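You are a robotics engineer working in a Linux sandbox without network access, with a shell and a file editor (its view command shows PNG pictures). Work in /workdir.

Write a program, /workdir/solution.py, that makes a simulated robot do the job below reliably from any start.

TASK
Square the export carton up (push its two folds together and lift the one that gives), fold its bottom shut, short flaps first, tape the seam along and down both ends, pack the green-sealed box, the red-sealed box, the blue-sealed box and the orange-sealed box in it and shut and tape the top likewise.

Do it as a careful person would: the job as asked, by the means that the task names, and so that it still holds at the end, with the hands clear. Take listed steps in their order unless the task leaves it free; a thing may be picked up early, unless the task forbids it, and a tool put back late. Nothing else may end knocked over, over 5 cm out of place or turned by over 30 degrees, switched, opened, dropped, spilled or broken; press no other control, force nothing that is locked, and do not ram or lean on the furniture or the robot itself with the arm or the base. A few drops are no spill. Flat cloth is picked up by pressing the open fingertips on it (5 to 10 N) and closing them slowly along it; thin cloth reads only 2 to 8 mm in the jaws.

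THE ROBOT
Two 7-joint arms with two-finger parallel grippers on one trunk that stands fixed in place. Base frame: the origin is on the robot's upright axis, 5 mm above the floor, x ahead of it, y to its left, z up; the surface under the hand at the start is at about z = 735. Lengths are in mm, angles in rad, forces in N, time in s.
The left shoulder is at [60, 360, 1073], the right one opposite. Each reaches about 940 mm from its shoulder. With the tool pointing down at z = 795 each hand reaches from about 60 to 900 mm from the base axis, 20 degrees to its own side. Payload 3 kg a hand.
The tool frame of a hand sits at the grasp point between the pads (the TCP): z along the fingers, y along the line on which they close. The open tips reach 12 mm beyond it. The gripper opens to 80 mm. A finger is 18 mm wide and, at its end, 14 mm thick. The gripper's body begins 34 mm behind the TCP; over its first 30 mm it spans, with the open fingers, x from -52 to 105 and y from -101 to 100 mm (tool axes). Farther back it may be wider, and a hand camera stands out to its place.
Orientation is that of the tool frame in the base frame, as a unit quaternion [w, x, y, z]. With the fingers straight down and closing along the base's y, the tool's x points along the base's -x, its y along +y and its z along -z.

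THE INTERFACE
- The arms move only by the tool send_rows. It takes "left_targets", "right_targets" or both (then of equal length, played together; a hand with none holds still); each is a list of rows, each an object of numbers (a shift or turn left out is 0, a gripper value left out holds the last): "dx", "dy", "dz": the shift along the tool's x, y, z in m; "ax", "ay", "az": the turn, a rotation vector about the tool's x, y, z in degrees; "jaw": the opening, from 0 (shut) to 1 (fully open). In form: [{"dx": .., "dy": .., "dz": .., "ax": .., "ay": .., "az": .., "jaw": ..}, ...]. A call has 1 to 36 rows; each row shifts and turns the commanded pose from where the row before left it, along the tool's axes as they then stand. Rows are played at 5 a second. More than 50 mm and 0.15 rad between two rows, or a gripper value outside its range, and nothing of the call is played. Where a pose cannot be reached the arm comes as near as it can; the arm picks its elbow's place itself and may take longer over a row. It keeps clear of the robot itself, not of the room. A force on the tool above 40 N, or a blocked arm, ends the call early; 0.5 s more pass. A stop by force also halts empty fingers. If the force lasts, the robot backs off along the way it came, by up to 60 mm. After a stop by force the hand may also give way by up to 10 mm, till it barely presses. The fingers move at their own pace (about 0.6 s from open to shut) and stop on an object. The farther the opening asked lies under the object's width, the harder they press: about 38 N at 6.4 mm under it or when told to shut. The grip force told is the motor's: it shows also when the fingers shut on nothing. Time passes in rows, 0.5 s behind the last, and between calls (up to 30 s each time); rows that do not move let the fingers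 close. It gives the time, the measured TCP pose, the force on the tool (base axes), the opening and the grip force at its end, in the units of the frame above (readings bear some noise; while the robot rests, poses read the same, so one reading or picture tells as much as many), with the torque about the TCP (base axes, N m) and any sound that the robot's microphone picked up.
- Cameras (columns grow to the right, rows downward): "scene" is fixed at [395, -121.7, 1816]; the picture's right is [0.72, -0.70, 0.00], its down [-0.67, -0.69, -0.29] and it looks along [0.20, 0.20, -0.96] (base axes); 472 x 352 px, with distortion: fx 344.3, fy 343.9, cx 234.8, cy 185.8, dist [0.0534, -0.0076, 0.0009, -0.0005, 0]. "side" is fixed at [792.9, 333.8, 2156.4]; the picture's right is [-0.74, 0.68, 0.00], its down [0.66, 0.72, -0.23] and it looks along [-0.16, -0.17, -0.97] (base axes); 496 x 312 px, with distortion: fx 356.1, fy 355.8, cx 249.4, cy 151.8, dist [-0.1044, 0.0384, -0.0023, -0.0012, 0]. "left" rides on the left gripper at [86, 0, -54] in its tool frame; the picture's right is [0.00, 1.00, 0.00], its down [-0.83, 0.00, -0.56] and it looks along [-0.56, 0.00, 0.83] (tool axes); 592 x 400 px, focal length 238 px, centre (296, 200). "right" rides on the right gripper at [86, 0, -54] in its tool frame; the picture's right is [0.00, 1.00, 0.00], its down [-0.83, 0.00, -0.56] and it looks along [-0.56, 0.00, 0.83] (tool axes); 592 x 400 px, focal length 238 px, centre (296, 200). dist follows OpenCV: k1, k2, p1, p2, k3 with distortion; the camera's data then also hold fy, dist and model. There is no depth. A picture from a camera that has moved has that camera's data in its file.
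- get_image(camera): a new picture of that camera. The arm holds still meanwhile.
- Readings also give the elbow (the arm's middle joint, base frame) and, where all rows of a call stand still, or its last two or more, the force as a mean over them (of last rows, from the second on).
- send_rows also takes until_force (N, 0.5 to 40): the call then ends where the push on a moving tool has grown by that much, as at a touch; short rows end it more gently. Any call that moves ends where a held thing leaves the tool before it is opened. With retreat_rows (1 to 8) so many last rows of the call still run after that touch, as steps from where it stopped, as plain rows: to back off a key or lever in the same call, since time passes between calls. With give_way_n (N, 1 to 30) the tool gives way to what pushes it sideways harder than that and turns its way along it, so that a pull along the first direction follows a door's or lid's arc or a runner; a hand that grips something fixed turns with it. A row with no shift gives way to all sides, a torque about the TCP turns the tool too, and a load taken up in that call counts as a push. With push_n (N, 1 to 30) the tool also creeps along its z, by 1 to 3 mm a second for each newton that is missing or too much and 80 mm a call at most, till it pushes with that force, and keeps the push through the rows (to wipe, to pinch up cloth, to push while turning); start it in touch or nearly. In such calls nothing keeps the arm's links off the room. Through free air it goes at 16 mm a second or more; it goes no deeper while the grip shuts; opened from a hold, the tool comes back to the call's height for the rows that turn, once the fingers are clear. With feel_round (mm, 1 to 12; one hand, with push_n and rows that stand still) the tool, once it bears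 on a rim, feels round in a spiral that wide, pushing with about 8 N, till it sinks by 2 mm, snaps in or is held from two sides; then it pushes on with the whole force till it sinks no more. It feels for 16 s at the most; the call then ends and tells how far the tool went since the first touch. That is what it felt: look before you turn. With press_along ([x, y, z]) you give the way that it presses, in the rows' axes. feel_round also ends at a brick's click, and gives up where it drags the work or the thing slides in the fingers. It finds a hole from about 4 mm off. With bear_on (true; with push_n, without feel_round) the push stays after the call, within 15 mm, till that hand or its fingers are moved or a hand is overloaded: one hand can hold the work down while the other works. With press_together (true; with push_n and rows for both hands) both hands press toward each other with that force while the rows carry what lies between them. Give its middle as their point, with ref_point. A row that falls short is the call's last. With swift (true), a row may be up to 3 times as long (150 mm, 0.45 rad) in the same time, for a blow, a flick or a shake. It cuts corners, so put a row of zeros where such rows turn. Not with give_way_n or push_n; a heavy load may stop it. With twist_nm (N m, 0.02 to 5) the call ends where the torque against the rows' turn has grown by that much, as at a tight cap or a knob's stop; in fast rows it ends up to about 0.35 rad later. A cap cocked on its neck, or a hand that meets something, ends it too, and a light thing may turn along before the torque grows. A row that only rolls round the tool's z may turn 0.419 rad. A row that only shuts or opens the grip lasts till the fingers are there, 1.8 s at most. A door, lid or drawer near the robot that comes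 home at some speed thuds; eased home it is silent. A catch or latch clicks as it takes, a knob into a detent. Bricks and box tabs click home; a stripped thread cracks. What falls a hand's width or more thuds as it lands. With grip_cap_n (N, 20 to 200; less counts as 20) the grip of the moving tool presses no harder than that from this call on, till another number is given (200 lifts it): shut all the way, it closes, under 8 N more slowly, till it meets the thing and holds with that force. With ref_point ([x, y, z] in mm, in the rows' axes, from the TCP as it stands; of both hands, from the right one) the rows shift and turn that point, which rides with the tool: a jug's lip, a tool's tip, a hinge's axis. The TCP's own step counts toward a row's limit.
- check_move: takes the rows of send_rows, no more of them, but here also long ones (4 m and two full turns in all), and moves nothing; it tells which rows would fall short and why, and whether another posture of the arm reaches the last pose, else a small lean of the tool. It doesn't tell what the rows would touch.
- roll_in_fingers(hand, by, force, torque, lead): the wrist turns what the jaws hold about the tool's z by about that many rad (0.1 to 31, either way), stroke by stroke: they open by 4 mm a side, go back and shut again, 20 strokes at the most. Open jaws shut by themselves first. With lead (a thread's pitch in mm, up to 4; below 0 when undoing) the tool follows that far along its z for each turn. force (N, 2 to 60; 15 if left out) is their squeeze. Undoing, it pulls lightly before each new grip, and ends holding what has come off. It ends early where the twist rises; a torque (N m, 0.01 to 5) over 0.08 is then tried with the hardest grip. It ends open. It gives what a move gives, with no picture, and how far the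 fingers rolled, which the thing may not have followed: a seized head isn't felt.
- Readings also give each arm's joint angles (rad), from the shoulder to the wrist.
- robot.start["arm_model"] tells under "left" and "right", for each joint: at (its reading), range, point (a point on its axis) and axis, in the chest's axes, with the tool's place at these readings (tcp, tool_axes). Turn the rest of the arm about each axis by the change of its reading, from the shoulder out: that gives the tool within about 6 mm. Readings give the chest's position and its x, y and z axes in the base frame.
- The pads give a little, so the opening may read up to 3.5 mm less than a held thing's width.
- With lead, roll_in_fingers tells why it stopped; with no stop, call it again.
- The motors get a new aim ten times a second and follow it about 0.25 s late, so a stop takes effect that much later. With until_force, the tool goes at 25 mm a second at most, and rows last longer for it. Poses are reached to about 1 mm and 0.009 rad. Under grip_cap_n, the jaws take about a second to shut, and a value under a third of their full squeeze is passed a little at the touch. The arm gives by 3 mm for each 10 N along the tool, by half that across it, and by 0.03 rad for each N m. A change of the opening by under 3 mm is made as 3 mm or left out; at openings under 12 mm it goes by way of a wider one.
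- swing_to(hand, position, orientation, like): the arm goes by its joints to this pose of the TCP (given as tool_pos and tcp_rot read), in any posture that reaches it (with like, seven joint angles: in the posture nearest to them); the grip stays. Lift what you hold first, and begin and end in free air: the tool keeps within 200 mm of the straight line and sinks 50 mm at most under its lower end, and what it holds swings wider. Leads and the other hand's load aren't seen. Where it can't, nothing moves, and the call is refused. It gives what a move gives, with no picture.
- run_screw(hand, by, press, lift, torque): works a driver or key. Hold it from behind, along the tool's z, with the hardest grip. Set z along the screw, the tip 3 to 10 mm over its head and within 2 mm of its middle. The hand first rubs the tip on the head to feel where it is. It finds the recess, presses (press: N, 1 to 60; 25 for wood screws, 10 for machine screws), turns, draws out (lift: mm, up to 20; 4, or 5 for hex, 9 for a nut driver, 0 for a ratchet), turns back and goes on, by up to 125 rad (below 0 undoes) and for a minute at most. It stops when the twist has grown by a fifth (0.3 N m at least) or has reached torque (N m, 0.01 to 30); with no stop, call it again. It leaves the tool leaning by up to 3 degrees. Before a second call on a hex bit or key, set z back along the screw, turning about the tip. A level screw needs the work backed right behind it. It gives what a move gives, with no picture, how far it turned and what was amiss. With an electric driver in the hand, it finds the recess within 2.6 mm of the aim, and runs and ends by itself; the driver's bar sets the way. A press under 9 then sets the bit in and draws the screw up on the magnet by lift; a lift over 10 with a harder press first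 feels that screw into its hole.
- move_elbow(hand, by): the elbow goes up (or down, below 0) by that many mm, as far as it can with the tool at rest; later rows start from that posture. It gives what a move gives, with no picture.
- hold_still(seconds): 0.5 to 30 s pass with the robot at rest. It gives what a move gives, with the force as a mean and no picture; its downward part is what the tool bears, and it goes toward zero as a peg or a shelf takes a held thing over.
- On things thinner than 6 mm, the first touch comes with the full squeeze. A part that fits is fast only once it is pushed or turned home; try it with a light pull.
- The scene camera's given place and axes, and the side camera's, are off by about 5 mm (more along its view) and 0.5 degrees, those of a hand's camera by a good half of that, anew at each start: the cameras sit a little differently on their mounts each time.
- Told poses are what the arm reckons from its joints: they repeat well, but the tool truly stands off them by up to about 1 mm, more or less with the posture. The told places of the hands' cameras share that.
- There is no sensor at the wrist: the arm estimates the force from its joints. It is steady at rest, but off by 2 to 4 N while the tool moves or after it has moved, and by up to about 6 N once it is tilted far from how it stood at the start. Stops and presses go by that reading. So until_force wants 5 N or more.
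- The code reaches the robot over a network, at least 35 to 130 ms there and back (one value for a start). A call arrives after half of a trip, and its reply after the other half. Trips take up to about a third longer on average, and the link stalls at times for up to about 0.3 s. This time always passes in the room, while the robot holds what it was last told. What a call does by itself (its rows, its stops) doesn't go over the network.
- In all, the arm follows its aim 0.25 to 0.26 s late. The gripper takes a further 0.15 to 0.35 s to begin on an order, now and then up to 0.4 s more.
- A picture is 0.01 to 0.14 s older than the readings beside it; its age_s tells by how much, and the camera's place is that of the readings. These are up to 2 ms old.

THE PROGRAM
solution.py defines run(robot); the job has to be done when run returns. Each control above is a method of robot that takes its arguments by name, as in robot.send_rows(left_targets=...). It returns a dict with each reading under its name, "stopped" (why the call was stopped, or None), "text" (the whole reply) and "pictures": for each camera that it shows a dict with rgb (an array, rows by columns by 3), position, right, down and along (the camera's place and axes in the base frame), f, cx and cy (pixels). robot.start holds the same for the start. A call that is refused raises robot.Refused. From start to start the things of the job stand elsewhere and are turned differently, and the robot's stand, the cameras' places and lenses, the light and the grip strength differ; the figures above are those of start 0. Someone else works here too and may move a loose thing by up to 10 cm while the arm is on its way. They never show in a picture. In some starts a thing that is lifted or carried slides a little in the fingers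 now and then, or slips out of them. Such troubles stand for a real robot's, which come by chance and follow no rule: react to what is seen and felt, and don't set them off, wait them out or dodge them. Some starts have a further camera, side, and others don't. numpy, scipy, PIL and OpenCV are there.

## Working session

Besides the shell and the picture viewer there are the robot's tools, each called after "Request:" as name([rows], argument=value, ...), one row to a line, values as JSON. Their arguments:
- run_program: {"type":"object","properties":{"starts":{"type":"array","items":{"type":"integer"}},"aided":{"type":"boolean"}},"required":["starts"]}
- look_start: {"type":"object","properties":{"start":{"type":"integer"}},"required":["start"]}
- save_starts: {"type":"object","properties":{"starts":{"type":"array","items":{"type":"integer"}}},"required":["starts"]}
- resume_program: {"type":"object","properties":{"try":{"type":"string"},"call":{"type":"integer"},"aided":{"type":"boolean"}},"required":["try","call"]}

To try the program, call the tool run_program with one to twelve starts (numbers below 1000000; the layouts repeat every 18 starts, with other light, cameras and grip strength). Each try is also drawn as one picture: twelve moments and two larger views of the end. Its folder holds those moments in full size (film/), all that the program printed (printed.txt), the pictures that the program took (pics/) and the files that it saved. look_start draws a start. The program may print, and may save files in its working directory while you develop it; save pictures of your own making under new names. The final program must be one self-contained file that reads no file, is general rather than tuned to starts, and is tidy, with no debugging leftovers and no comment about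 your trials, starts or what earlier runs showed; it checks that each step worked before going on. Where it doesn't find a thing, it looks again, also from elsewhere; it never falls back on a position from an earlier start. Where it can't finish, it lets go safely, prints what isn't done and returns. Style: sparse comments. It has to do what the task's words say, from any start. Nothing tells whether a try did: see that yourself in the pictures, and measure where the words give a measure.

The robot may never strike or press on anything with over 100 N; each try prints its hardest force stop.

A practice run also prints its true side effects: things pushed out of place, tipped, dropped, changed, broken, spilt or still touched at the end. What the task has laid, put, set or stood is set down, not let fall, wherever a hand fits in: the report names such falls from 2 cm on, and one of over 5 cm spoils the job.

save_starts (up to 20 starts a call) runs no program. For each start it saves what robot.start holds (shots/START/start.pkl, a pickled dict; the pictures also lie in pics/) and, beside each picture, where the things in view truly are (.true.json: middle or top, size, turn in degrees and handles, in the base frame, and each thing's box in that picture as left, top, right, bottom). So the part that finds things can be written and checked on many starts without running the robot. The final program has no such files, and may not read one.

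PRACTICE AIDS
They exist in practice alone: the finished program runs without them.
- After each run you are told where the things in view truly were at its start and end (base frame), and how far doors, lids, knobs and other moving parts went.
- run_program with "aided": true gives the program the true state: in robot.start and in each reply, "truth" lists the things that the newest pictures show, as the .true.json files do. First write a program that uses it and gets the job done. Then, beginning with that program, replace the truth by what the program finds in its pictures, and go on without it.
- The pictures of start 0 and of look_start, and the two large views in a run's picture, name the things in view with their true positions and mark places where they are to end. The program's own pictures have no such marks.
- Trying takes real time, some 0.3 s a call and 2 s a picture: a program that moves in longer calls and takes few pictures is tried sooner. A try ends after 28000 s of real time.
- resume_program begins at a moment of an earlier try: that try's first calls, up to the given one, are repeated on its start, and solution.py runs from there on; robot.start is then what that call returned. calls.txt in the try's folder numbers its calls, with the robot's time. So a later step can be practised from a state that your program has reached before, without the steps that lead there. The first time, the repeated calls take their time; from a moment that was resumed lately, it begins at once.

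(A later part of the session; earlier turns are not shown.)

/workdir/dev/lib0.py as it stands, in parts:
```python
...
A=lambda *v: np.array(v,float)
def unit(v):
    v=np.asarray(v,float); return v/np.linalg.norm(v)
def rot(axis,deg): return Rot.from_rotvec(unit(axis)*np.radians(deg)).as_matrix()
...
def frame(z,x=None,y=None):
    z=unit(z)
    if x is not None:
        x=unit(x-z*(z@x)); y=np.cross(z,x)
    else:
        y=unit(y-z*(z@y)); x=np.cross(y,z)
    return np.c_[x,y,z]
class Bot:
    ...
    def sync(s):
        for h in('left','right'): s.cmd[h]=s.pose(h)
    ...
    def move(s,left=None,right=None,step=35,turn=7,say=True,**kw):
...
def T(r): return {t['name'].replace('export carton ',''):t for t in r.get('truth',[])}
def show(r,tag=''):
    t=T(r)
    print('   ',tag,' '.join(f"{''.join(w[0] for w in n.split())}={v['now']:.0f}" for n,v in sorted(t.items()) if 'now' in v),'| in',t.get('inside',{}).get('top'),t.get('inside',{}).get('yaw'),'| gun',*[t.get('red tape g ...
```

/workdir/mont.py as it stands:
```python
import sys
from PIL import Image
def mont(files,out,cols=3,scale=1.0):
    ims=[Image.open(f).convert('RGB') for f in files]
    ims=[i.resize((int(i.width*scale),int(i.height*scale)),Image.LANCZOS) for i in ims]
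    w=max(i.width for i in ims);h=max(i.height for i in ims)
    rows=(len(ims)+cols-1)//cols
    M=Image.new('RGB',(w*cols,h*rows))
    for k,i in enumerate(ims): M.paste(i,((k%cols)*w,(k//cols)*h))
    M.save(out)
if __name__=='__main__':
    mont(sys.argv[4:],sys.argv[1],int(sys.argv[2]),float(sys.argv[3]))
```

Request:
run_program(starts=[5], aided=true)

```text
start 5: the program ran to its end; ended at 161 s after 129 calls; force stops 0; side effects: ship is still touched; ship right is still touched; ship back is still touched; ship left is still touched; picture: runs/007_start5/film.png
truly, at the start (base frame, mm): green-sealed box middle [642.0, -141.0, 806.0], turned 147.0 degrees; export carton inside top [571.0, 281.0, 817.0], turned -101.0 degrees; red-sealed box middle [608.0, -188.0, 806.0], turned 147.0 degrees; blue-sealed box middle [578.0, -238.0, 806.0], turned 147.0 degrees; orange-sealed box middle [545.0, -285.0, 806.0], turned 147.0 degrees; export carton left wall middle [645.0, 298.0, 747.0], turned to 2.0 degrees (shut 90.0, open 0.0); export carton left bottom flap middle [537.0, 318.0, 747.0], turned to 0.0 degrees (shut 90.0, open 0.0); ribbed foam stand middle [594.0, -214.0, 756.0], turned 147.0 degrees; export carton front bottom flap middle [528.0, 289.0, 741.0], turned to 0.0 degrees (shut 90.0, open 0.0); export carton back wall middle [612.0, 121.0, 750.0], turned to 178.0 degrees (shut 90.0, open 0.0); export carton left top flap middle [753.0, 278.0, 747.0], turned to 0.0 degrees (shut 90.0, open 0.0); export carton back bottom flap middle [500.0, 142.0, 750.0], turned to 0.0 degrees (shut 90.0, open 0.0); export carton front top flap middle [752.0, 248.0, 741.0], turned to 0.0 degrees (shut 90.0, open 0.0); export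 carton right wall middle [607.0, 92.0, 743.0], turned to 2.0 degrees (shut 90.0, open 0.0); export carton right bottom flap middle [499.0, 112.0, 743.0], turned to -0.0 degrees (shut 90.0, open 0.0); export carton back top flap middle [724.0, 101.0, 750.0], turned to 0.0 degrees (shut 90.0, open 0.0)
truly, at the end (base frame, mm): green-sealed box middle [652.0, -164.0, 806.0], turned 149.0 degrees; export carton inside top [567.0, 253.0, 817.0], turned -101.0 degrees; red-sealed box middle [606.0, -202.0, 806.0], turned 149.0 degrees; blue-sealed box middle [577.0, -252.0, 806.0], turned 148.0 degrees; orange-sealed box middle [545.0, -301.0, 806.0], turned 149.0 degrees; export carton left wall middle [641.0, 270.0, 751.0], turned to 5.1 degrees (shut 90.0, open 0.0); export carton back wall middle [607.0, 93.0, 758.0], turned to 174.9 degrees (shut 90.0, open 0.0); export carton left bottom flap middle [533.0, 290.0, 751.0], turned to 0.0 degrees (shut 90.0, open 0.0); export carton left top flap middle [749.0, 250.0, 751.0], turned to 0.0 degrees (shut 90.0, open 0.0); export carton back top flap middle [719.0, 72.0, 758.0], turned to 0.0 degrees (shut 90.0, open 0.0); export carton front bottom flap middle [523.0, 261.0, 741.0], turned to 0.2 degrees (shut 90.0, open 0.0); export carton front top flap middle [747.0, 219.0, 741.0], turned to 0.1 degrees (shut 90.0, open 0.0); export carton back bottom flap middle [496.0, 114.0, 758.0], turned to 0.0 degrees (shut 90.0, open 0.0); red tape gun middle [657.0, 533.0, 768.0], turned 20.0 degrees; ribbed foam stand middle [593.0, -229.0, 756.0], turned 149.0 degrees; carton leaflet middle [959.0, 140.0, 872.0], turned -96.0 degrees
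truly, parts that move: export carton left wall turns from 90 (shut) to 0 (open) degrees: 2 at the start, 2 to 6.8 on the way, 5.1 at the end; export carton left bottom flap turns from 90 (shut) to 0 (open) degrees: 0 at the start, 0 to 0 on the way, 0 at the end; export carton front bottom flap turns from 90 (shut) to 0 (open) degrees: 0 at the start, 0 to 0.2 on the way, 0.2 at the end; export carton back wall turns from 90 (shut) to 0 (open) degrees: 178 at the start, 173.2 to 178 on the way, 174.9 at the end; export carton left top flap turns from 90 (shut) to 0 (open) degrees: 0 at the start, 0 to 0 on the way, 0 at the end; export carton back bottom flap turns from 90 (shut) to 0 (open) degrees: 0 at the start, 0 to 0 on the way, 0 at the end; export carton front top flap turns from 90 (shut) to 0 (open) degrees: 0 at the start, 0 to 0.1 on the way, 0.1 at the end; export carton right wall turns from 90 (shut) to 0 (open) degrees: 2 at the start, 2 to 6.8 on the way, 5.1 at the end
case 7 3 20 9 3.6 8.3 [ -7.1 -31.1   1. ] [2.0, 2.1, 2.1, 3.5, 4.8, 6.5] [ -6.2 -29.    0.7] 
case 5 1.5 20 9 1.4 9.1 [ -7.9 -32.1   0.2] [2.0, 2.1, 2.4, 3.1, 4.6, 6.6] [ -6.5 -32.1   1.5] 
case 7 3 20 7 3.7 6.4 [ -7.2 -33.1   0.9] [2.0, 2.0, 2.0, 2.9, 4.0, 5.6] [ -6.3 -31.4   0.4] 
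case 7 3 20 11 3.4 10.7 [ -7.8 -32.2   0.1] [2.0, 2.0, 3.0, 4.2, 5.5] [ -6.8 -32.5   0.1] 
case 7 5 20 9 4.8 8.4 [ -7.7 -32.    0.5] [2.0, 2.2, 2.2, 3.7, 5.0, 6.8] [ -7.2 -32.6   2.1] 
case 7 3 -10 3 3.0 1.8 [ -8.6 -33.5   1.8] [2.0, 2.0, 2.0, 2.0, 4.8, 6.8] [ -7.2 -33.3   3.3] 
case 0 1 20 9 1.0 8.5 [ -7.3 -30.8  -0.7] [2.0, 2.2, 2.2, 3.7, 5.0, 6.6] [ -6.9 -31.7   2.2] 
case 7 3 0 9 3.2 8.1 [ -8.2 -34.4   2.8] [2.0, 2.0, 2.0, 3.4, 4.6, 6.2] [ -8.1 -32.6   2.2] 
case 7 5 20 11 5.3 10.0 [ -7.5 -30.8  -0.3] [2.0, 2.0, 2.0, 2.0, 2.0, 2.0, 2.0] [-2.   1.6  0.1] 
case 5 1.5 20 11 1.8 10.5 [ -7.  -32.    0.9] [2.0, 3.3, 3.0, 4.6, 5.8] [ -6.1 -31.    2.8] 
case 7 3 20 10 3.2 10.1 [ -7.  -33.4   0.7] [2.0, 2.7, 2.7, 3.8, 5.1] [ -7.1 -31.6   0.5]
```

```bash
cd /workdir; cat >> dev/lib0.py <<'E'
sind=lambda a:np.sin(np.radians(a)); cosd=lambda a:np.cos(np.radians(a))
E
cat dev/lib0.py > solution.py; cat >> solution.py <<'E'
def run(robot):
    b=Bot(robot)
    def geo():
        t=T(b.last)
        p=A(*t['left wall']['pivot']); q=A(*t['back wall']['pivot'])
        u=unit((q-p)*A(1,1,0)); a=p-149.5*u; a[2]=z0; q[2]=z0
        return a,q,u,np.cross(Z,u)
    z0=739.3
    def mv(**k):
        b.move(say=False,**k)
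    def go(L,R):
        mv(left=L,right=R,step=15); b.sync(); mv(left=L,right=R)
    a,B,u,w=geo()
    def L(p,t):
        R=frame(-Z*cosd(t)+u*sind(t),x=u); return (p-R@A(9,0,12),R,80)
    def Rr(p,t):
        R=frame(-Z*cosd(t)-u*sind(t),x=-u); return (p-R@A(9,0,12),R,80)
    mv(left=L(a-30*u+150*Z,5),right=Rr(B+20*u+220*Z,15))
    go(L(a-5*u+20*Z,5),Rr(B+5*u+20*Z,15))
    go(L(a-3*u+2*Z,5),Rr(B+3*u+8*Z,15))
    b.move(left=L(a+17*u+0*Z,5),right=Rr(B-17*u+10*Z,15),step=2)
    arc=lambda q:B+149.5*((cosd(q)-1)*u+(sind(q)-.035)*Z)+8*Z
    b.move(right=Rr(arc(8)-17*u+2*Z,15),step=3); show(b.last)
    b.move(left=L(a+6*u+2*Z,5),right=Rr(arc(16)-6*u,15),step=4); show(b.last)
    last=(16,5)
    for th,tl in ((25,15),(35,25),(50,35),(70,45)):
        ls=[];rs=[]
        for q,t in np.linspace(last,(th,tl),5)[1:]:
            ls.append(L(a+(2+t*.08)*u+(18*sind(t)+.5)*Z,t)); rs.append(Rr(arc(q)-3*u-2*Z,15))
        last=(th,tl)
        b.move(left=ls,right=rs,step=6); show(b.last)
    for c in('left','right','scene'): robot.get_image(camera=c)
    for q in (65,60,55,50,40):
        b.move(right=Rr(arc(q)+3*u,15),step=5); show(b.last)
    b.move(left=(b.cmd['left'][0]+100*Z-50*u,None),right=(b.cmd['right'][0]+150*Z,None)); show(b.last)
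    for k in range(3): show(robot.hold_still(seconds=4))
    for c in('left','right','scene'): robot.get_image(camera=c)
E
```

```text
(no output)
```

Request:
run_program(starts=[5], aided=true)

```text
start 5: the program ran to its end; ended at 48 s after 27 calls; force stops 0; side effects: none; picture: runs/008_start5/film.png
truly, at the start (base frame, mm): green-sealed box middle [642.0, -141.0, 806.0], turned 147.0 degrees; export carton inside top [571.0, 281.0, 817.0], turned -101.0 degrees; red-sealed box middle [608.0, -188.0, 806.0], turned 147.0 degrees; blue-sealed box middle [578.0, -238.0, 806.0], turned 147.0 degrees; orange-sealed box middle [545.0, -285.0, 806.0], turned 147.0 degrees; export carton left wall middle [645.0, 298.0, 747.0], turned to 2.0 degrees (shut 90.0, open 0.0); export carton left bottom flap middle [537.0, 318.0, 747.0], turned to 0.0 degrees (shut 90.0, open 0.0); ribbed foam stand middle [594.0, -214.0, 756.0], turned 147.0 degrees; export carton front bottom flap middle [528.0, 289.0, 741.0], turned to 0.0 degrees (shut 90.0, open 0.0); export carton back wall middle [612.0, 121.0, 750.0], turned to 178.0 degrees (shut 90.0, open 0.0); export carton left top flap middle [753.0, 278.0, 747.0], turned to 0.0 degrees (shut 90.0, open 0.0); export carton back bottom flap middle [500.0, 142.0, 750.0], turned to 0.0 degrees (shut 90.0, open 0.0); export carton front top flap middle [752.0, 248.0, 741.0], turned to 0.0 degrees (shut 90.0, open 0.0); export carton right wall middle [607.0, 92.0, 743.0], turned to 2.0 degrees (shut 90.0, open 0.0); export carton right bottom flap middle [499.0, 112.0, 743.0], turned to -0.0 degrees (shut 90.0, open 0.0); export carton back top flap middle [724.0, 101.0, 750.0], turned to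 0.0 degrees (shut 90.0, open 0.0)
truly, at the end (base frame, mm): green-sealed box middle [642.0, -141.0, 806.0], turned 147.0 degrees; export carton inside top [571.0, 281.0, 817.0], turned -101.0 degrees; red-sealed box middle [608.0, -188.0, 806.0], turned 147.0 degrees; blue-sealed box middle [578.0, -238.0, 806.0], turned 147.0 degrees; orange-sealed box middle [545.0, -285.0, 806.0], turned 147.0 degrees; red tape gun middle [657.0, 533.0, 768.0], turned 20.0 degrees; export carton left wall middle [647.0, 308.0, 780.0], turned to 28.2 degrees (shut 90.0, open 0.0); export carton left bottom flap middle [539.0, 328.0, 780.0], turned to 0.0 degrees (shut 90.0, open 0.0); export carton left top flap middle [755.0, 287.0, 780.0], turned to 0.0 degrees (shut 90.0, open 0.0); export carton back wall middle [615.0, 139.0, 815.0], turned to 151.8 degrees (shut 90.0, open 0.0); export carton front bottom flap middle [527.0, 290.0, 741.0], turned to 0.0 degrees (shut 90.0, open 0.0); export carton front top flap middle [751.0, 247.0, 741.0], turned to 0.1 degrees (shut 90.0, open 0.0); export carton back top flap middle [727.0, 118.0, 815.0], turned to 0.0 degrees (shut 90.0, open 0.0); export carton back bottom flap middle [503.0, 160.0, 815.0], turned to 0.0 degrees (shut 90.0, open 0.0); export carton right top flap middle [715.0, 79.0, 776.0], turned to -0.0 degrees (shut 90.0, open 0.0); export carton right bottom flap middle [499.0, 120.0, 776.0], turned to 0.0 degrees (shut 90.0, open 0.0)
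truly, parts that move: export carton left wall turns from 90 (shut) to 0 (open) degrees: 2 at the start, 2 to 74 on the way, 28.2 at the end; export carton left bottom flap turns from 90 (shut) to 0 (open) degrees: 0 at the start, 0 to 0 on the way, 0 at the end; export carton front bottom flap turns from 90 (shut) to 0 (open) degrees: 0 at the start, 0 to 0 on the way, 0 at the end; export carton back wall turns from 90 (shut) to 0 (open) degrees: 178 at the start, 106 to 178 on the way, 151.8 at the end; export carton left top flap turns from 90 (shut) to 0 (open) degrees: 0 at the start, 0 to 0 on the way, 0 at the end; export carton back bottom flap turns from 90 (shut) to 0 (open) degrees: 0 at the start, 0 to 0 on the way, 0 at the end; export carton front top flap turns from 90 (shut) to 0 (open) degrees: 0 at the start, 0 to 0.1 on the way, 0.1 at the end; export carton right wall turns from 90 (shut) to 0 (open) degrees: 2 at the start, 2 to 74 on the way, 74 at the end
71.0, 281.0, 820.0] -101.0 | gun [657.0, 533.0, 768.0] 20.0 0 
t 21.7 l p[661.  385.6 755.2] e[1.3 4.3 0.4] r[ 0.5  0.2 -0.3] F[ 1.3  9.9 -3.8] w79.9 | r p[602.6  60.  866.4] e[ 1.5 -1.9  2.5] r[-0.1  0.  -0.2] F[-3.  -8.   6.2] w79.9 
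     bbf=0 btf=0 bw=127 fbf=0 lbf=0 ltf=0 lw=53 rbf=-0 rtf=-0 rw=53 | in [571.0, 279.0, 822.0] -101.0 | gun [657.0, 533.0, 768.0] 20.0 0 
t 24.7 l p[660.4 384.6 754.1] e[ 0.7  3.5 -0.5] r[ 0.4 -0.  -0.2] F[ 3.8  6.4 -1. ] w79.9 | r p[610.5 104.9 893.2] e[ 1.3 -1.2  3.4] r[-0.1  0.  -0.2] F[-1.8 -5.   6.9] w79.9 
     bbf=0 btf=0 bw=106 fbf=0 lbf=0 ltf=0 lw=74 rbf=-0 rtf=-0 rw=74 | in [570.0, 276.0, 822.0] -101.0 | gun [657.0, 533.0, 768.0] 20.0 0 
t 26.5 r p[606.1  86.8 886.6] e[ 0.2 -1.5 -0.2] r[-0.2  0.  -0.3] F[-1.  -0.7  0.4] w79.9 
     bbf=0 btf=0 bw=113 fbf=0 lbf=0 ltf=0 lw=67 rbf=-0 rtf=-0 | in [570.0, 275.0, 822.0] -101.0 | gun [657.0, 533.0, 768.0] 20.0 0 
t 27.7 r p[603.9  76.6 881. ] e[ 0.1 -0.4  0.2] r[-0.1  0.  -0.2] F[-1. -1.  1.] w79.9 
     bbf=0 btf=0 bw=118 fbf=0 lbf=0 ltf=0 lw=62 rbf=-0 rtf=-0 | in [570.0, 275.0, 822.0] -101.0 | gun [657.0, 533.0, 768.0] 20.0 0 
t 28.9 r p[601.5  66.  874.3] e[-0.3 -0.1  0.5] r[-0.1  0.  -0.2] F[-1.  -1.9  3.1] w79.9 
     bbf=0 btf=0 bw=122 fbf=0 lbf=0 ltf=0 lw=58 rbf=-0 rtf=-0 | in [570.0, 275.0, 822.0] -101.0 | gun [657.0, 533.0, 768.0] 20.0 0 
t 30.1 r p[599.4  55.6 866.2] e[-0.6 -0.4  0.3] r[-0.1  0.  -0.2] F[-1.7 -1.6  1.7] w79.9 
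     bbf=0 btf=0 bw=128 fbf=0 lbf=0 ltf=0 lw=52 rbf=-0 rtf=-0 | in [570.0, 275.0, 822.0] -101.0 | gun [657.0, 533.0, 768.0] 20.0 0 
t 31.9 r p[596.3  37.3 847.5] e[-0.3 -0.5  0.1] r[-0.1  0.  -0.2] F[-0.9 -1.7  1.1] w79.9 
     bbf=0 btf=0 bw=138 fbf=0 lbf=0 ltf=0 lw=42 rbf=-0 rtf=-0 | in [570.0, 275.0, 822.0] -101.0 | gun [657.0, 533.0, 768.0] 20.0 0 
t 33.5 l p[669.4 430.3 854.3] e[ 0.7 -0.  -0.3] r[ 0.4  0.2 -0.3] F[ 2.9  1.  -0.5] w79.9 | r p[596.3  38.1 996.5] e[-0.3  0.3 -0.9] r[-0.2 -0.1 -0.3] F[-1.2  1.1 -1.2] w79.9 
     bbf=0 btf=0 bw=152 fbf=0 lbf=0 ltf=0 lw=28 rbf=0 rtf=-0 | in [571.0, 281.0, 817.0] -101.0 | gun [657.0, 533.0, 768.0] 20.0 0 
     bbf=0 btf=0 bw=152 fbf=0 lbf=0 ltf=0 lw=28 rbf=0 rtf=-0 | in [571.0, 281.0, 817.0] -101.0 | gun [657.0, 533.0, 768.0] 20.0 0 
     bbf=0 btf=0 bw=152 fbf=0 lbf=0 ltf=0 lw=28 rbf=0 rtf=-0 | in [571.0, 281.0, 817.0] -101.0 | gun [657.0, 533.0, 768.0] 20.0 0 
     bbf=0 btf=0 bw=152 fbf=0 lbf=0 ltf=0 lw=28 rbf=0 rtf=-0 | in [571.0, 281.0, 817.0] -101.0 | gun [657.0, 533.0, 768.0] 20.0 0
```

```bash
cd /workdir; cut -c1-200 runs/008_start5/printed.txt | head -10;  python3 mont.py v/a.png 3 1.0 $(ls runs/008_start5/pics/*.png | tail -6)
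```

```text
t 12.5 l p[659.5 382.3 752.3] e[ 2.8 17.1  1.8] r[ 1.1 -0.1  0.1] F[ 5.5 33.1  0.9] w79.9 | r p[595.4   7.6 756.8] e[  1.5 -15.5  -1.8] r[-1.2  0.3 -0.1] F[ -7.5 -32.7   3.8] w79.9 
t 14.3 r p[595.6   9.  771. ] e[  1.4 -15.5  -3.1] r[-1.2  0.3 -0.1] F[ -7.4 -34.4   2.5] w79.9 
     btf=0 bw=173 fbf=0 ftf=0 lbf=0 ltf=0 lw=7 rbf=-0 rtf=-0 rw=7 | in [571.0, 282.0, 817.0] -100.0 | gun [657.0, 533.0, 768.0] 20.0 0 
t 15.9 l p[659.8 382.2 752.1] e[ 1.1  6.2 -0.4] r[0.5 0.1 0. ] F[ 3.1 13.8 -1.2] w79.9 | r p[593.1  12.1 791.5] e[ 0.1 -5.9 -1. ] r[-0.5  0.1 -0.1] F[ -2.6 -13.1  -0.3] w79.9 
     bbf=0 btf=0 bw=166 fbf=0 ftf=0 lbf=0 ltf=0 lw=14 rbf=-0 rtf=-0 rw=14 | in [572.0, 283.0, 818.0] -100.0 | gun None None None 
t 17.3 l p[660.9 387.5 753.5] e[ 1.4  7.  -0.2] r[ 0.6  0.  -0.2] F[ 4.4 13.4 -1.6] w79.9 | r p[594.2  17.8 812. ] e[ 0.3 -5.3 -0.5] r[-0.4  0.3 -0.3] F[ -3.4 -12.7   2.6] w79.9 
     btf=0 bw=168 fbf=0 ftf=0 lbf=0 ltf=0 lw=12 rbf=-0 rtf=-0 rw=12 | in [574.0, 292.0, 828.0] -101.0 | gun [657.0, 533.0, 768.0] 20.0 0 
t 19.5 l p[661.  385.4 754. ] e[ 1.3  4.3 -0.5] r[ 0.7 -0.2 -0.1] F[ 2.8  8.5 -0.8] w79.9 | r p[597.1  32.4 835.2] e[ 0.8 -3.5  0.1] r[-0.3  0.1 -0.3] F[-3.3 -9.   2. ] w79.9 
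     bbf=0 btf=0 bw=145 fbf=0 lbf=0 ltf=0 lw=35 rbf=-0 rtf=-0 rw=35 | in [571.0, 281.0, 820.0] -101.0 | gun [657.0, 533.0, 768.0] 20.0 0 
t 21.7 l p[661.  385.6 755.2] e[1.3 4.3 0.4] r[ 0.5  0.2 -0.3] F[ 1.3  9.9 -3.8] w79.9 | r p[602.6  60.  866.4] e[ 1.5 -1.9  2.5] r[-0.1  0.  -0.2] F[-3.  -8.   6.2] w79.9 
```

View /workdir/v/a.png

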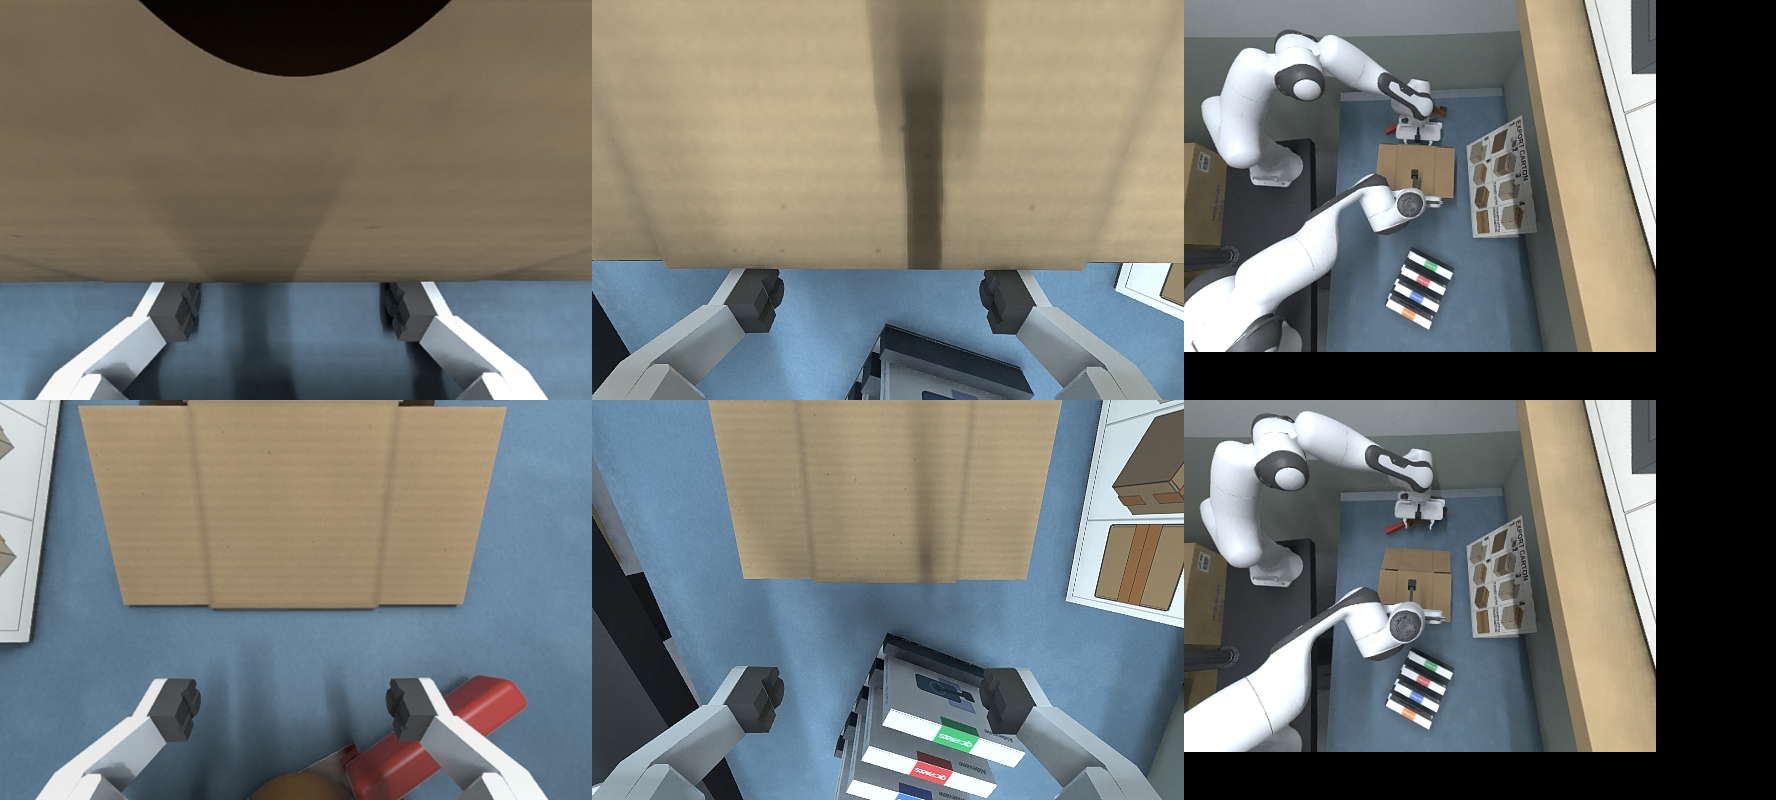

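```bash
cd /workdir; cat > dev/cam.py <<'E'
import numpy as np, json, cv2
from PIL import Image
def load(f):
    c=json.load(open(f.replace('.png','.json'))); c={k:(np.array(v,float) if isinstance(v,list) else v) for k,v in c.items()}
    c['rgb']=np.array(Image.open(f).convert('RGB')); return c
def proj(c,P):
    d=np.asarray(P,float)-c['position']; z=d@c['along']; x=d@c['right']/z; y=d@c['down']/z
    if 'dist' in c:
        k1,k2,p1,p2,k3=c['dist']; r=x*x+y*y; g=1+k1*r+k2*r*r+k3*r**3
        x,y=x*g+2*p1*x*y+p2*(r+2*x*x),y*g+p1*(r+2*y*y)+2*p2*x*y
    return np.stack([c['f']*x+c['cx'],c.get('fy',c['f'])*y+c['cy']],-1)
def rect(c,o,ex,ey,xr,yr,s=4,grid=10):
    xs=np.arange(xr[0],xr[1],1/s); ys=np.arange(yr[1],yr[0],-1/s)
    P=np.asarray(o)+xs[None,:,None]*np.asarray(ex)+ys[:,None,None]*np.asarray(ey)
    m=(proj(c,P)-.5).astype(np.float32)
    im=cv2.remap(c['rgb'],m[...,0],m[...,1],cv2.INTER_CUBIC); im=(255*(im/255.)**.7).astype(np.uint8)
    if grid:
        for x in range(int(np.ceil(xr[0]/grid))*grid,int(xr[1]),grid):
            for y in range(int(np.ceil(yr[0]/grid))*grid,int(yr[1]),grid):
                p=(int((x-xr[0])*s),int((yr[1]-y)*s)); big=x%(5*grid)==0 and y%(5*grid)==0
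                cv2.circle(im,p,2 if big else 1,(255,255,0) if big else (0,255,0),-1)
                if big: cv2.putText(im,f'{x},{y}',(p[0]+3,p[1]-3),0,.4,(255,255,0))
    return im
def ray(c,uv):
    d=c['along']+(uv[0]-c['cx'])/c['f']*c['right']+(uv[1]-c['cy'])/c['f']*c['down']; return d/np.linalg.norm(d)
def tri(obs):
    M=np.zeros((3,3));b=np.zeros(3)
    for c,uv in obs:
        d=ray(c,uv); P=np.eye(3)-np.outer(d,d); M+=P; b+=P@c['position']
    return np.linalg.solve(M,b)
E
python3 -c "
import sys; sys.path.insert(0,'dev')
from cam import *
a=np.radians(3); ex=np.array([np.cos(a),np.sin(a),0]); ey=np.array([-ex[1],ex[0],0])
P='runs/002_start0/pics/'
ims=[rect(load(P+f+'_left.png'),(667,492,z),ex,ey,(-170,170),(-80,80),2.8) for f,z in(('006',789),('011',789),('018',789),('011',781),('006',737),('020',781))]
Image.fromarray(np.vstack([np.hstack(ims[i:i+2]) for i in(0,2,4)])).save('v/a.png')
"
```

```text
(no output)
```

View /workdir/v/a.png

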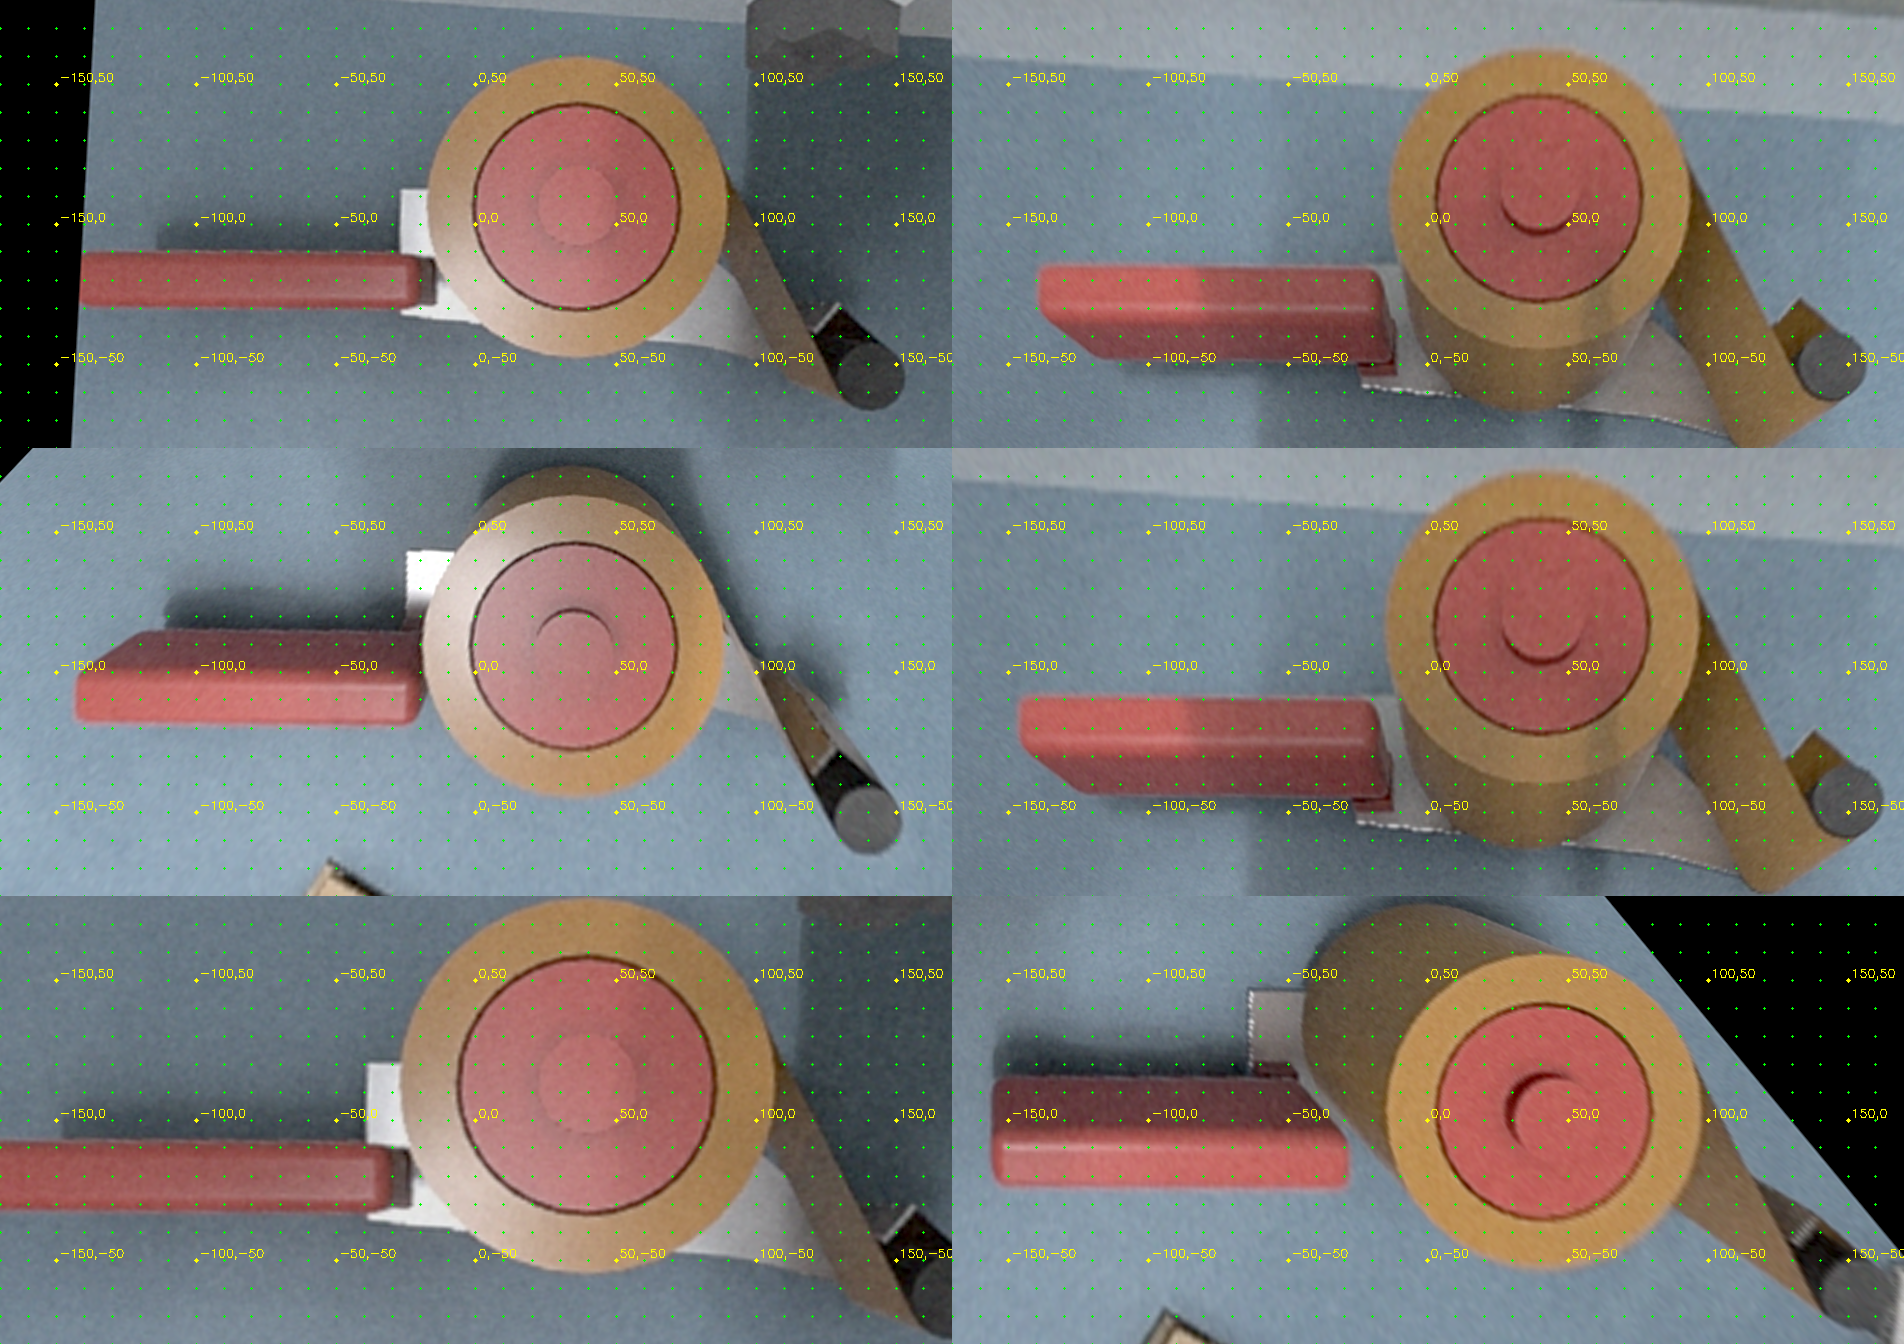

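```bash
cd /workdir; cat >> dev/lib0.py <<'E'
def extra(r):
    ks=('time_s','left','right','chest','stops so')
    return [l for l in r['text'].split('\n') if not l.startswith(ks)]
ROLLER=A(141.5,-50.5,0); GRIP=A(-40,-17.5,0)
def gunpose(p,s,beta,tilt=20):
    xg=-(s*cosd(beta)+Z*sind(beta)); zg=np.cross(Z,s); G=np.c_[xg,np.cross(zg,xg),zg]
    return (p+G@(GRIP-ROLLER),G@frame(A(sind(tilt),0,-cosd(tilt)),x=-X))
E
cat dev/lib0.py > solution.py; cat >> solution.py <<'E'
def run(robot):
    b=Bot(robot); z0=739.3
    G=rot(Z,20); g=A(657,533,z0+29); tilt=20
    R=G@frame(A(sind(tilt),0,-cosd(tilt)),x=-X); p=g+G@GRIP
    RR=frame(-Z,x=-Y)
    b.move(left=(p+120*Z,R,50),right=(A(600,90,900),RR,80)); robot.get_image(camera='left')
    b.move(left=(p,R,50),step=15)
    b.move(left=(p,R,0)); print(b.last['left_grip_force']); show(b.last)
    b.move(left=(p+100*Z,R),step=10); show(b.last); print(b.last['left_torque'])
    r=robot.hold_still(seconds=3); show(r); print(r['left_mean force'],r['left_torque'])
    robot.get_image(camera='left')
    s=X
    b.move(left=[(p+200*Z,R),gunpose(A(540,170,z0+80),s,90)],step=25,turn=5); print(b.last['left_joint angles'])
    b.move(right=(A(600,90,z0+30),RR,80))
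    b.move(right=(A(600,90,z0+17),RR,80),step=3)
    for c in('right','scene','left'): robot.get_image(camera=c)
    b.move(left=gunpose(A(540,170,z0+40),s,90),step=10); show(b.last)
    b.move(left=gunpose(A(540,170,z0+10),s,90),step=2,until_force=6); show(b.last); print(extra(b.last))
    for c in('right','left'): robot.get_image(camera=c)
    for k in range(5):
        b.move(left=(b.cmd['left'][0]+20*s,None),step=5); show(b.last); print(extra(b.last))
        if k in(1,4):
            for c in('right','left'): robot.get_image(camera=c)
    print([t for t in b.last['truth'] if 'tape' in t['name']])
E
sed -i "s/'| in',t.get/'|',t.get/" dev/lib0.py
```

```text
(no output)
```

Request:
run_program(starts=[5], aided=true)

```text
start 5: the program ran to its end; ended at 35 s after 26 calls; force stops 0; side effects: ship back is still touched; ship gun is still touched; picture: runs/009_start5/film.png
truly, at the start (base frame, mm): green-sealed box middle [642.0, -141.0, 806.0], turned 147.0 degrees; export carton inside top [571.0, 281.0, 817.0], turned -101.0 degrees; red-sealed box middle [608.0, -188.0, 806.0], turned 147.0 degrees; blue-sealed box middle [578.0, -238.0, 806.0], turned 147.0 degrees; orange-sealed box middle [545.0, -285.0, 806.0], turned 147.0 degrees; export carton left wall middle [645.0, 298.0, 747.0], turned to 2.0 degrees (shut 90.0, open 0.0); export carton left bottom flap middle [537.0, 318.0, 747.0], turned to 0.0 degrees (shut 90.0, open 0.0); ribbed foam stand middle [594.0, -214.0, 756.0], turned 147.0 degrees; export carton front bottom flap middle [528.0, 289.0, 741.0], turned to 0.0 degrees (shut 90.0, open 0.0); export carton back wall middle [612.0, 121.0, 750.0], turned to 178.0 degrees (shut 90.0, open 0.0); export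 carton left top flap middle [753.0, 278.0, 747.0], turned to 0.0 degrees (shut 90.0, open 0.0); export carton back bottom flap middle [500.0, 142.0, 750.0], turned to 0.0 degrees (shut 90.0, open 0.0); export carton front top flap middle [752.0, 248.0, 741.0], turned to 0.0 degrees (shut 90.0, open 0.0); export carton right wall middle [607.0, 92.0, 743.0], turned to 2.0 degrees (shut 90.0, open 0.0); export carton right bottom flap middle [499.0, 112.0, 743.0], turned to -0.0 degrees (shut 90.0, open 0.0); export carton back top flap middle [724.0, 101.0, 750.0], turned to 0.0 degrees (shut 90.0, open 0.0)
truly, at the end (base frame, mm): green-sealed box middle [642.0, -141.0, 806.0], turned 147.0 degrees; export carton inside top [571.0, 279.0, 820.0], turned -100.0 degrees; red-sealed box middle [608.0, -188.0, 806.0], turned 147.0 degrees; blue-sealed box middle [578.0, -238.0, 806.0], turned 147.0 degrees; orange-sealed box middle [545.0, -285.0, 806.0], turned 147.0 degrees; export carton right wall middle [607.0, 92.0, 741.0], turned to 2.0 degrees (shut 90.0, open 0.0); export carton back wall middle [613.0, 121.0, 749.0], turned to 178.0 degrees (shut 90.0, open 0.0); red tape gun middle [590.0, 170.0, 905.0], turned 88.0 degrees; export carton back bottom flap middle [501.0, 142.0, 748.0], turned to 0.4 degrees (shut 90.0, open 0.0); export carton back top flap middle [724.0, 101.0, 749.0], turned to 0.0 degrees (shut 90.0, open 0.0); export carton front bottom flap middle [528.0, 289.0, 744.0], turned to -0.0 degrees (shut 90.0, open 0.0); export carton left wall middle [645.0, 298.0, 751.0], turned to 2.0 degrees (shut 90.0, open 0.0); export carton front top flap middle [752.0, 248.0, 744.0], turned to -0.0 degrees (shut 90.0, open 0.0); export carton left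 bottom flap middle [537.0, 318.0, 751.0], turned to 0.0 degrees (shut 90.0, open 0.0); export carton left top flap middle [753.0, 278.0, 751.0], turned to 0.0 degrees (shut 90.0, open 0.0); ribbed foam stand middle [594.0, -214.0, 756.0], turned 147.0 degrees
truly, parts that move: export carton left wall turns from 90 (shut) to 0 (open) degrees: 2 at the start, 2 to 2 on the way, 2 at the end; export carton left bottom flap turns from 90 (shut) to 0 (open) degrees: 0 at the start, 0 to 0 on the way, 0 at the end; export carton front bottom flap turns from 90 (shut) to 0 (open) degrees: 0 at the start, 0 to 0 on the way, -0 at the end; export carton back wall turns from 90 (shut) to 0 (open) degrees: 178 at the start, 178 to 178 on the way, 178 at the end; export carton left top flap turns from 90 (shut) to 0 (open) degrees: 0 at the start, 0 to 0 on the way, 0 at the end; export carton back bottom flap turns from 90 (shut) to 0 (open) degrees: 0 at the start, 0 to 0.4 on the way, 0.4 at the end; export carton front top flap turns from 90 (shut) to 0 (open) degrees: 0 at the start, 0 to 0 on the way, -0 at the end; export carton right wall turns from 90 (shut) to 0 (open) degrees: 2 at the start, 2 to 2 on the way, 2 at the end
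0] 20.0 1 
[-0.28, 0.23, -0.12]
     bbf=0 btf=0 bw=178 fbf=0 lbf=0 lw=2 rbf=-0 rtf=-0 rw=2 | in [571.0, 281.0, 817.0] -101.0 | gun [656.0, 533.0, 868.0] 20.0 1 
[1.01, 0.63, -5.43] [-0.27, 0.23, -0.13]
t 19.5 l p[ 507.1  170.2 1001.4] e[0.1 0.2 0.6] r[ 0.3 -0.3 -0.2] F[ 3.2  1.3 -4.3] w21.8 
[0.031, 0.019, 0.017, 2.457, 1.382, 1.264, 0.696]
t 20.9 r p[600.4  90.9 770.8] e[0.4 0.9 1.5] r[ 0.2 -0.  -0.2] F[-1.2 -0.9  0.9] w79.9 
t 22.5 r p[600.4  90.6 761.1] e[0.4 0.6 4.8] r[ 0.2 -0.3 -0.2] F[-4.1 -3.1  9.1] w79.9 
t 24.2 l p[507.1 169.9 961.1] e[ 0.1 -0.1  0.3] r[-0.1  0.  -0.2] F[ 4.5  1.4 -3.1] w21.8 
     bbf=0 btf=0 bw=178 fbf=0 ftf=0 lbf=0 ltf=0 lw=2 rw=2 | in [571.0, 279.0, 821.0] -100.0 | gun [490.0, 170.0, 922.0] 93.0 89 
t 27.0 l p[507.  169.9 944. ] e[ 0.  -0.1 13.2] r[-0.1  0.  -0.2] F[ 3.4  1.8 -3. ] w21.8 stopped in row 11 (left hand): the force on the tool changed by as much as was asked; the 
     bbf=0 btf=0 bw=178 fbf=0 ftf=0 lbf=0 ltf=0 lw=2 rw=2 | in [571.0, 279.0, 821.0] -100.0 | gun [490.0, 170.0, 905.0] 94.0 89 
["stopped in row 11 (left hand): the force on the tool changed by as much as was asked; the commanded pose now lies on the row's line, as far along as the tool got"]
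t 28.6 l p[527.9 170.4 944.1] e[0.9 0.5 0.1] r[ 0.1 -0.1  0. ] F[ 2.7  0.7 -2.1] w21.8 
     bbf=0 btf=0 bw=178 fbf=0 ftf=0 lbf=0 ltf=0 lw=2 rw=2 | in [571.0, 279.0, 821.0] -100.0 | gun [511.0, 170.0, 905.0] 89.0 89 
[]
t 30.1 l p[547.6 170.4 944.3] e[0.6 0.5 0.3] r[ 0.1 -0.1  0. ] F[ 2.4  0.5 -0.5] w21.8 
     bbf=0 btf=0 bw=178 fbf=-0 ftf=-0 lbf=0 ltf=0 lw=2 rw=2 | in [571.0, 279.0, 820.0] -100.0 | gun [530.0, 170.0, 905.0] 88.0 89 
[]
t 31.7 l p[567.  170.4 944.2] e[0.  0.5 0.2] r[ 0.1 -0.   0.1] F[3.1 2.8 0.1] w21.8 
     bbf=0 btf=0 bw=178 fbf=-0 ftf=-0 lbf=0 ltf=0 lw=2 rw=2 | in [571.0, 279.0, 820.0] -100.0 | gun [550.0, 170.0, 905.0] 89.0 89 
[]
t 33.1 l p[587.6 170.3 944.5] e[0.6 0.4 0.5] r[ 0.1 -0.1  0. ] F[1.8 0.3 0.3] w21.8 
     bbf=0 btf=0 bw=178 fbf=-0 ftf=-0 lbf=0 ltf=0 lw=2 rw=2 | in [571.0, 279.0, 820.0] -100.0 | gun [570.0, 170.0, 905.0] 90.0 89 
[]
t 34.5 l p[607.2 170.3 944.4] e[0.2 0.4 0.4] r[ 0.2 -0.2  0. ] F[ 2.3  1.6 -1.1] w21.8 
     bbf=0 btf=0 bw=178 fbf=-0 ftf=-0 lbf=0 ltf=0 lw=2 rw=2 | in [571.0, 279.0, 820.0] -100.0 | gun [590.0, 170.0, 905.0] 85.0 89 
[]
[{'name': 'red tape gun', 'centre': [590.0, 170.0, 905.0], 'size': [307.0, 125.0, 58.0], 'yaw': 85.0, 'tilt': 89, 'foot_top_z': [751.0, 1060.0], 'handles': [[607.0, 168.0, 999.0]]}]
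```

```bash
cd /workdir; cut -c1-150 runs/009_start5/printed.txt | head -7;  python3 mont.py v/a.png 3 1.0 $(ls runs/009_start5/pics/*.png | tail -9)
```

```text
t 3.3 l p[625.7 503.6 888.5] e[0.3 0.7 0.2] r[-0.2  0.2 -0.3] F[ 0.1 -0.8  0.4] w50.0 | r p[599.9  90.2 900.1] e[-0.1  0.2  0.1] r[0.2 0.1 0.2] F[-0.5
t 5.7 l p[625.7 503.4 769.3] e[0.3 0.5 1. ] r[-0.2  0.5 -0.3] F[-0.9 -0.5  2.9] w50.0 
t 7.3 l p[625.3 503.5 769.1] e[-0.1  0.6  0.8] r[-0.1  0.2 -0.1] F[-1.2  0.3  3.1] w21.8 
38.8
     bbf=0 btf=0 bw=178 fbf=0 lbf=0 lw=2 rbf=-0 rtf=-0 rw=2 | in [571.0, 281.0, 817.0] -101.0 | gun [656.0, 533.0, 769.0] 20.0 1 
t 10.0 l p[625.3 503.  868.1] e[-0.1  0.1 -0.2] r[-0.1  0.1 -0.2] F[ 0.9  0.7 -5.5] w21.8 
     bbf=0 btf=0 bw=178 fbf=0 lbf=0 lw=2 rbf=-0 rtf=-0 rw=2 | in [571.0, 281.0, 817.0] -101.0 | gun [656.0, 533.0, 868.0] 20.0 1 
```

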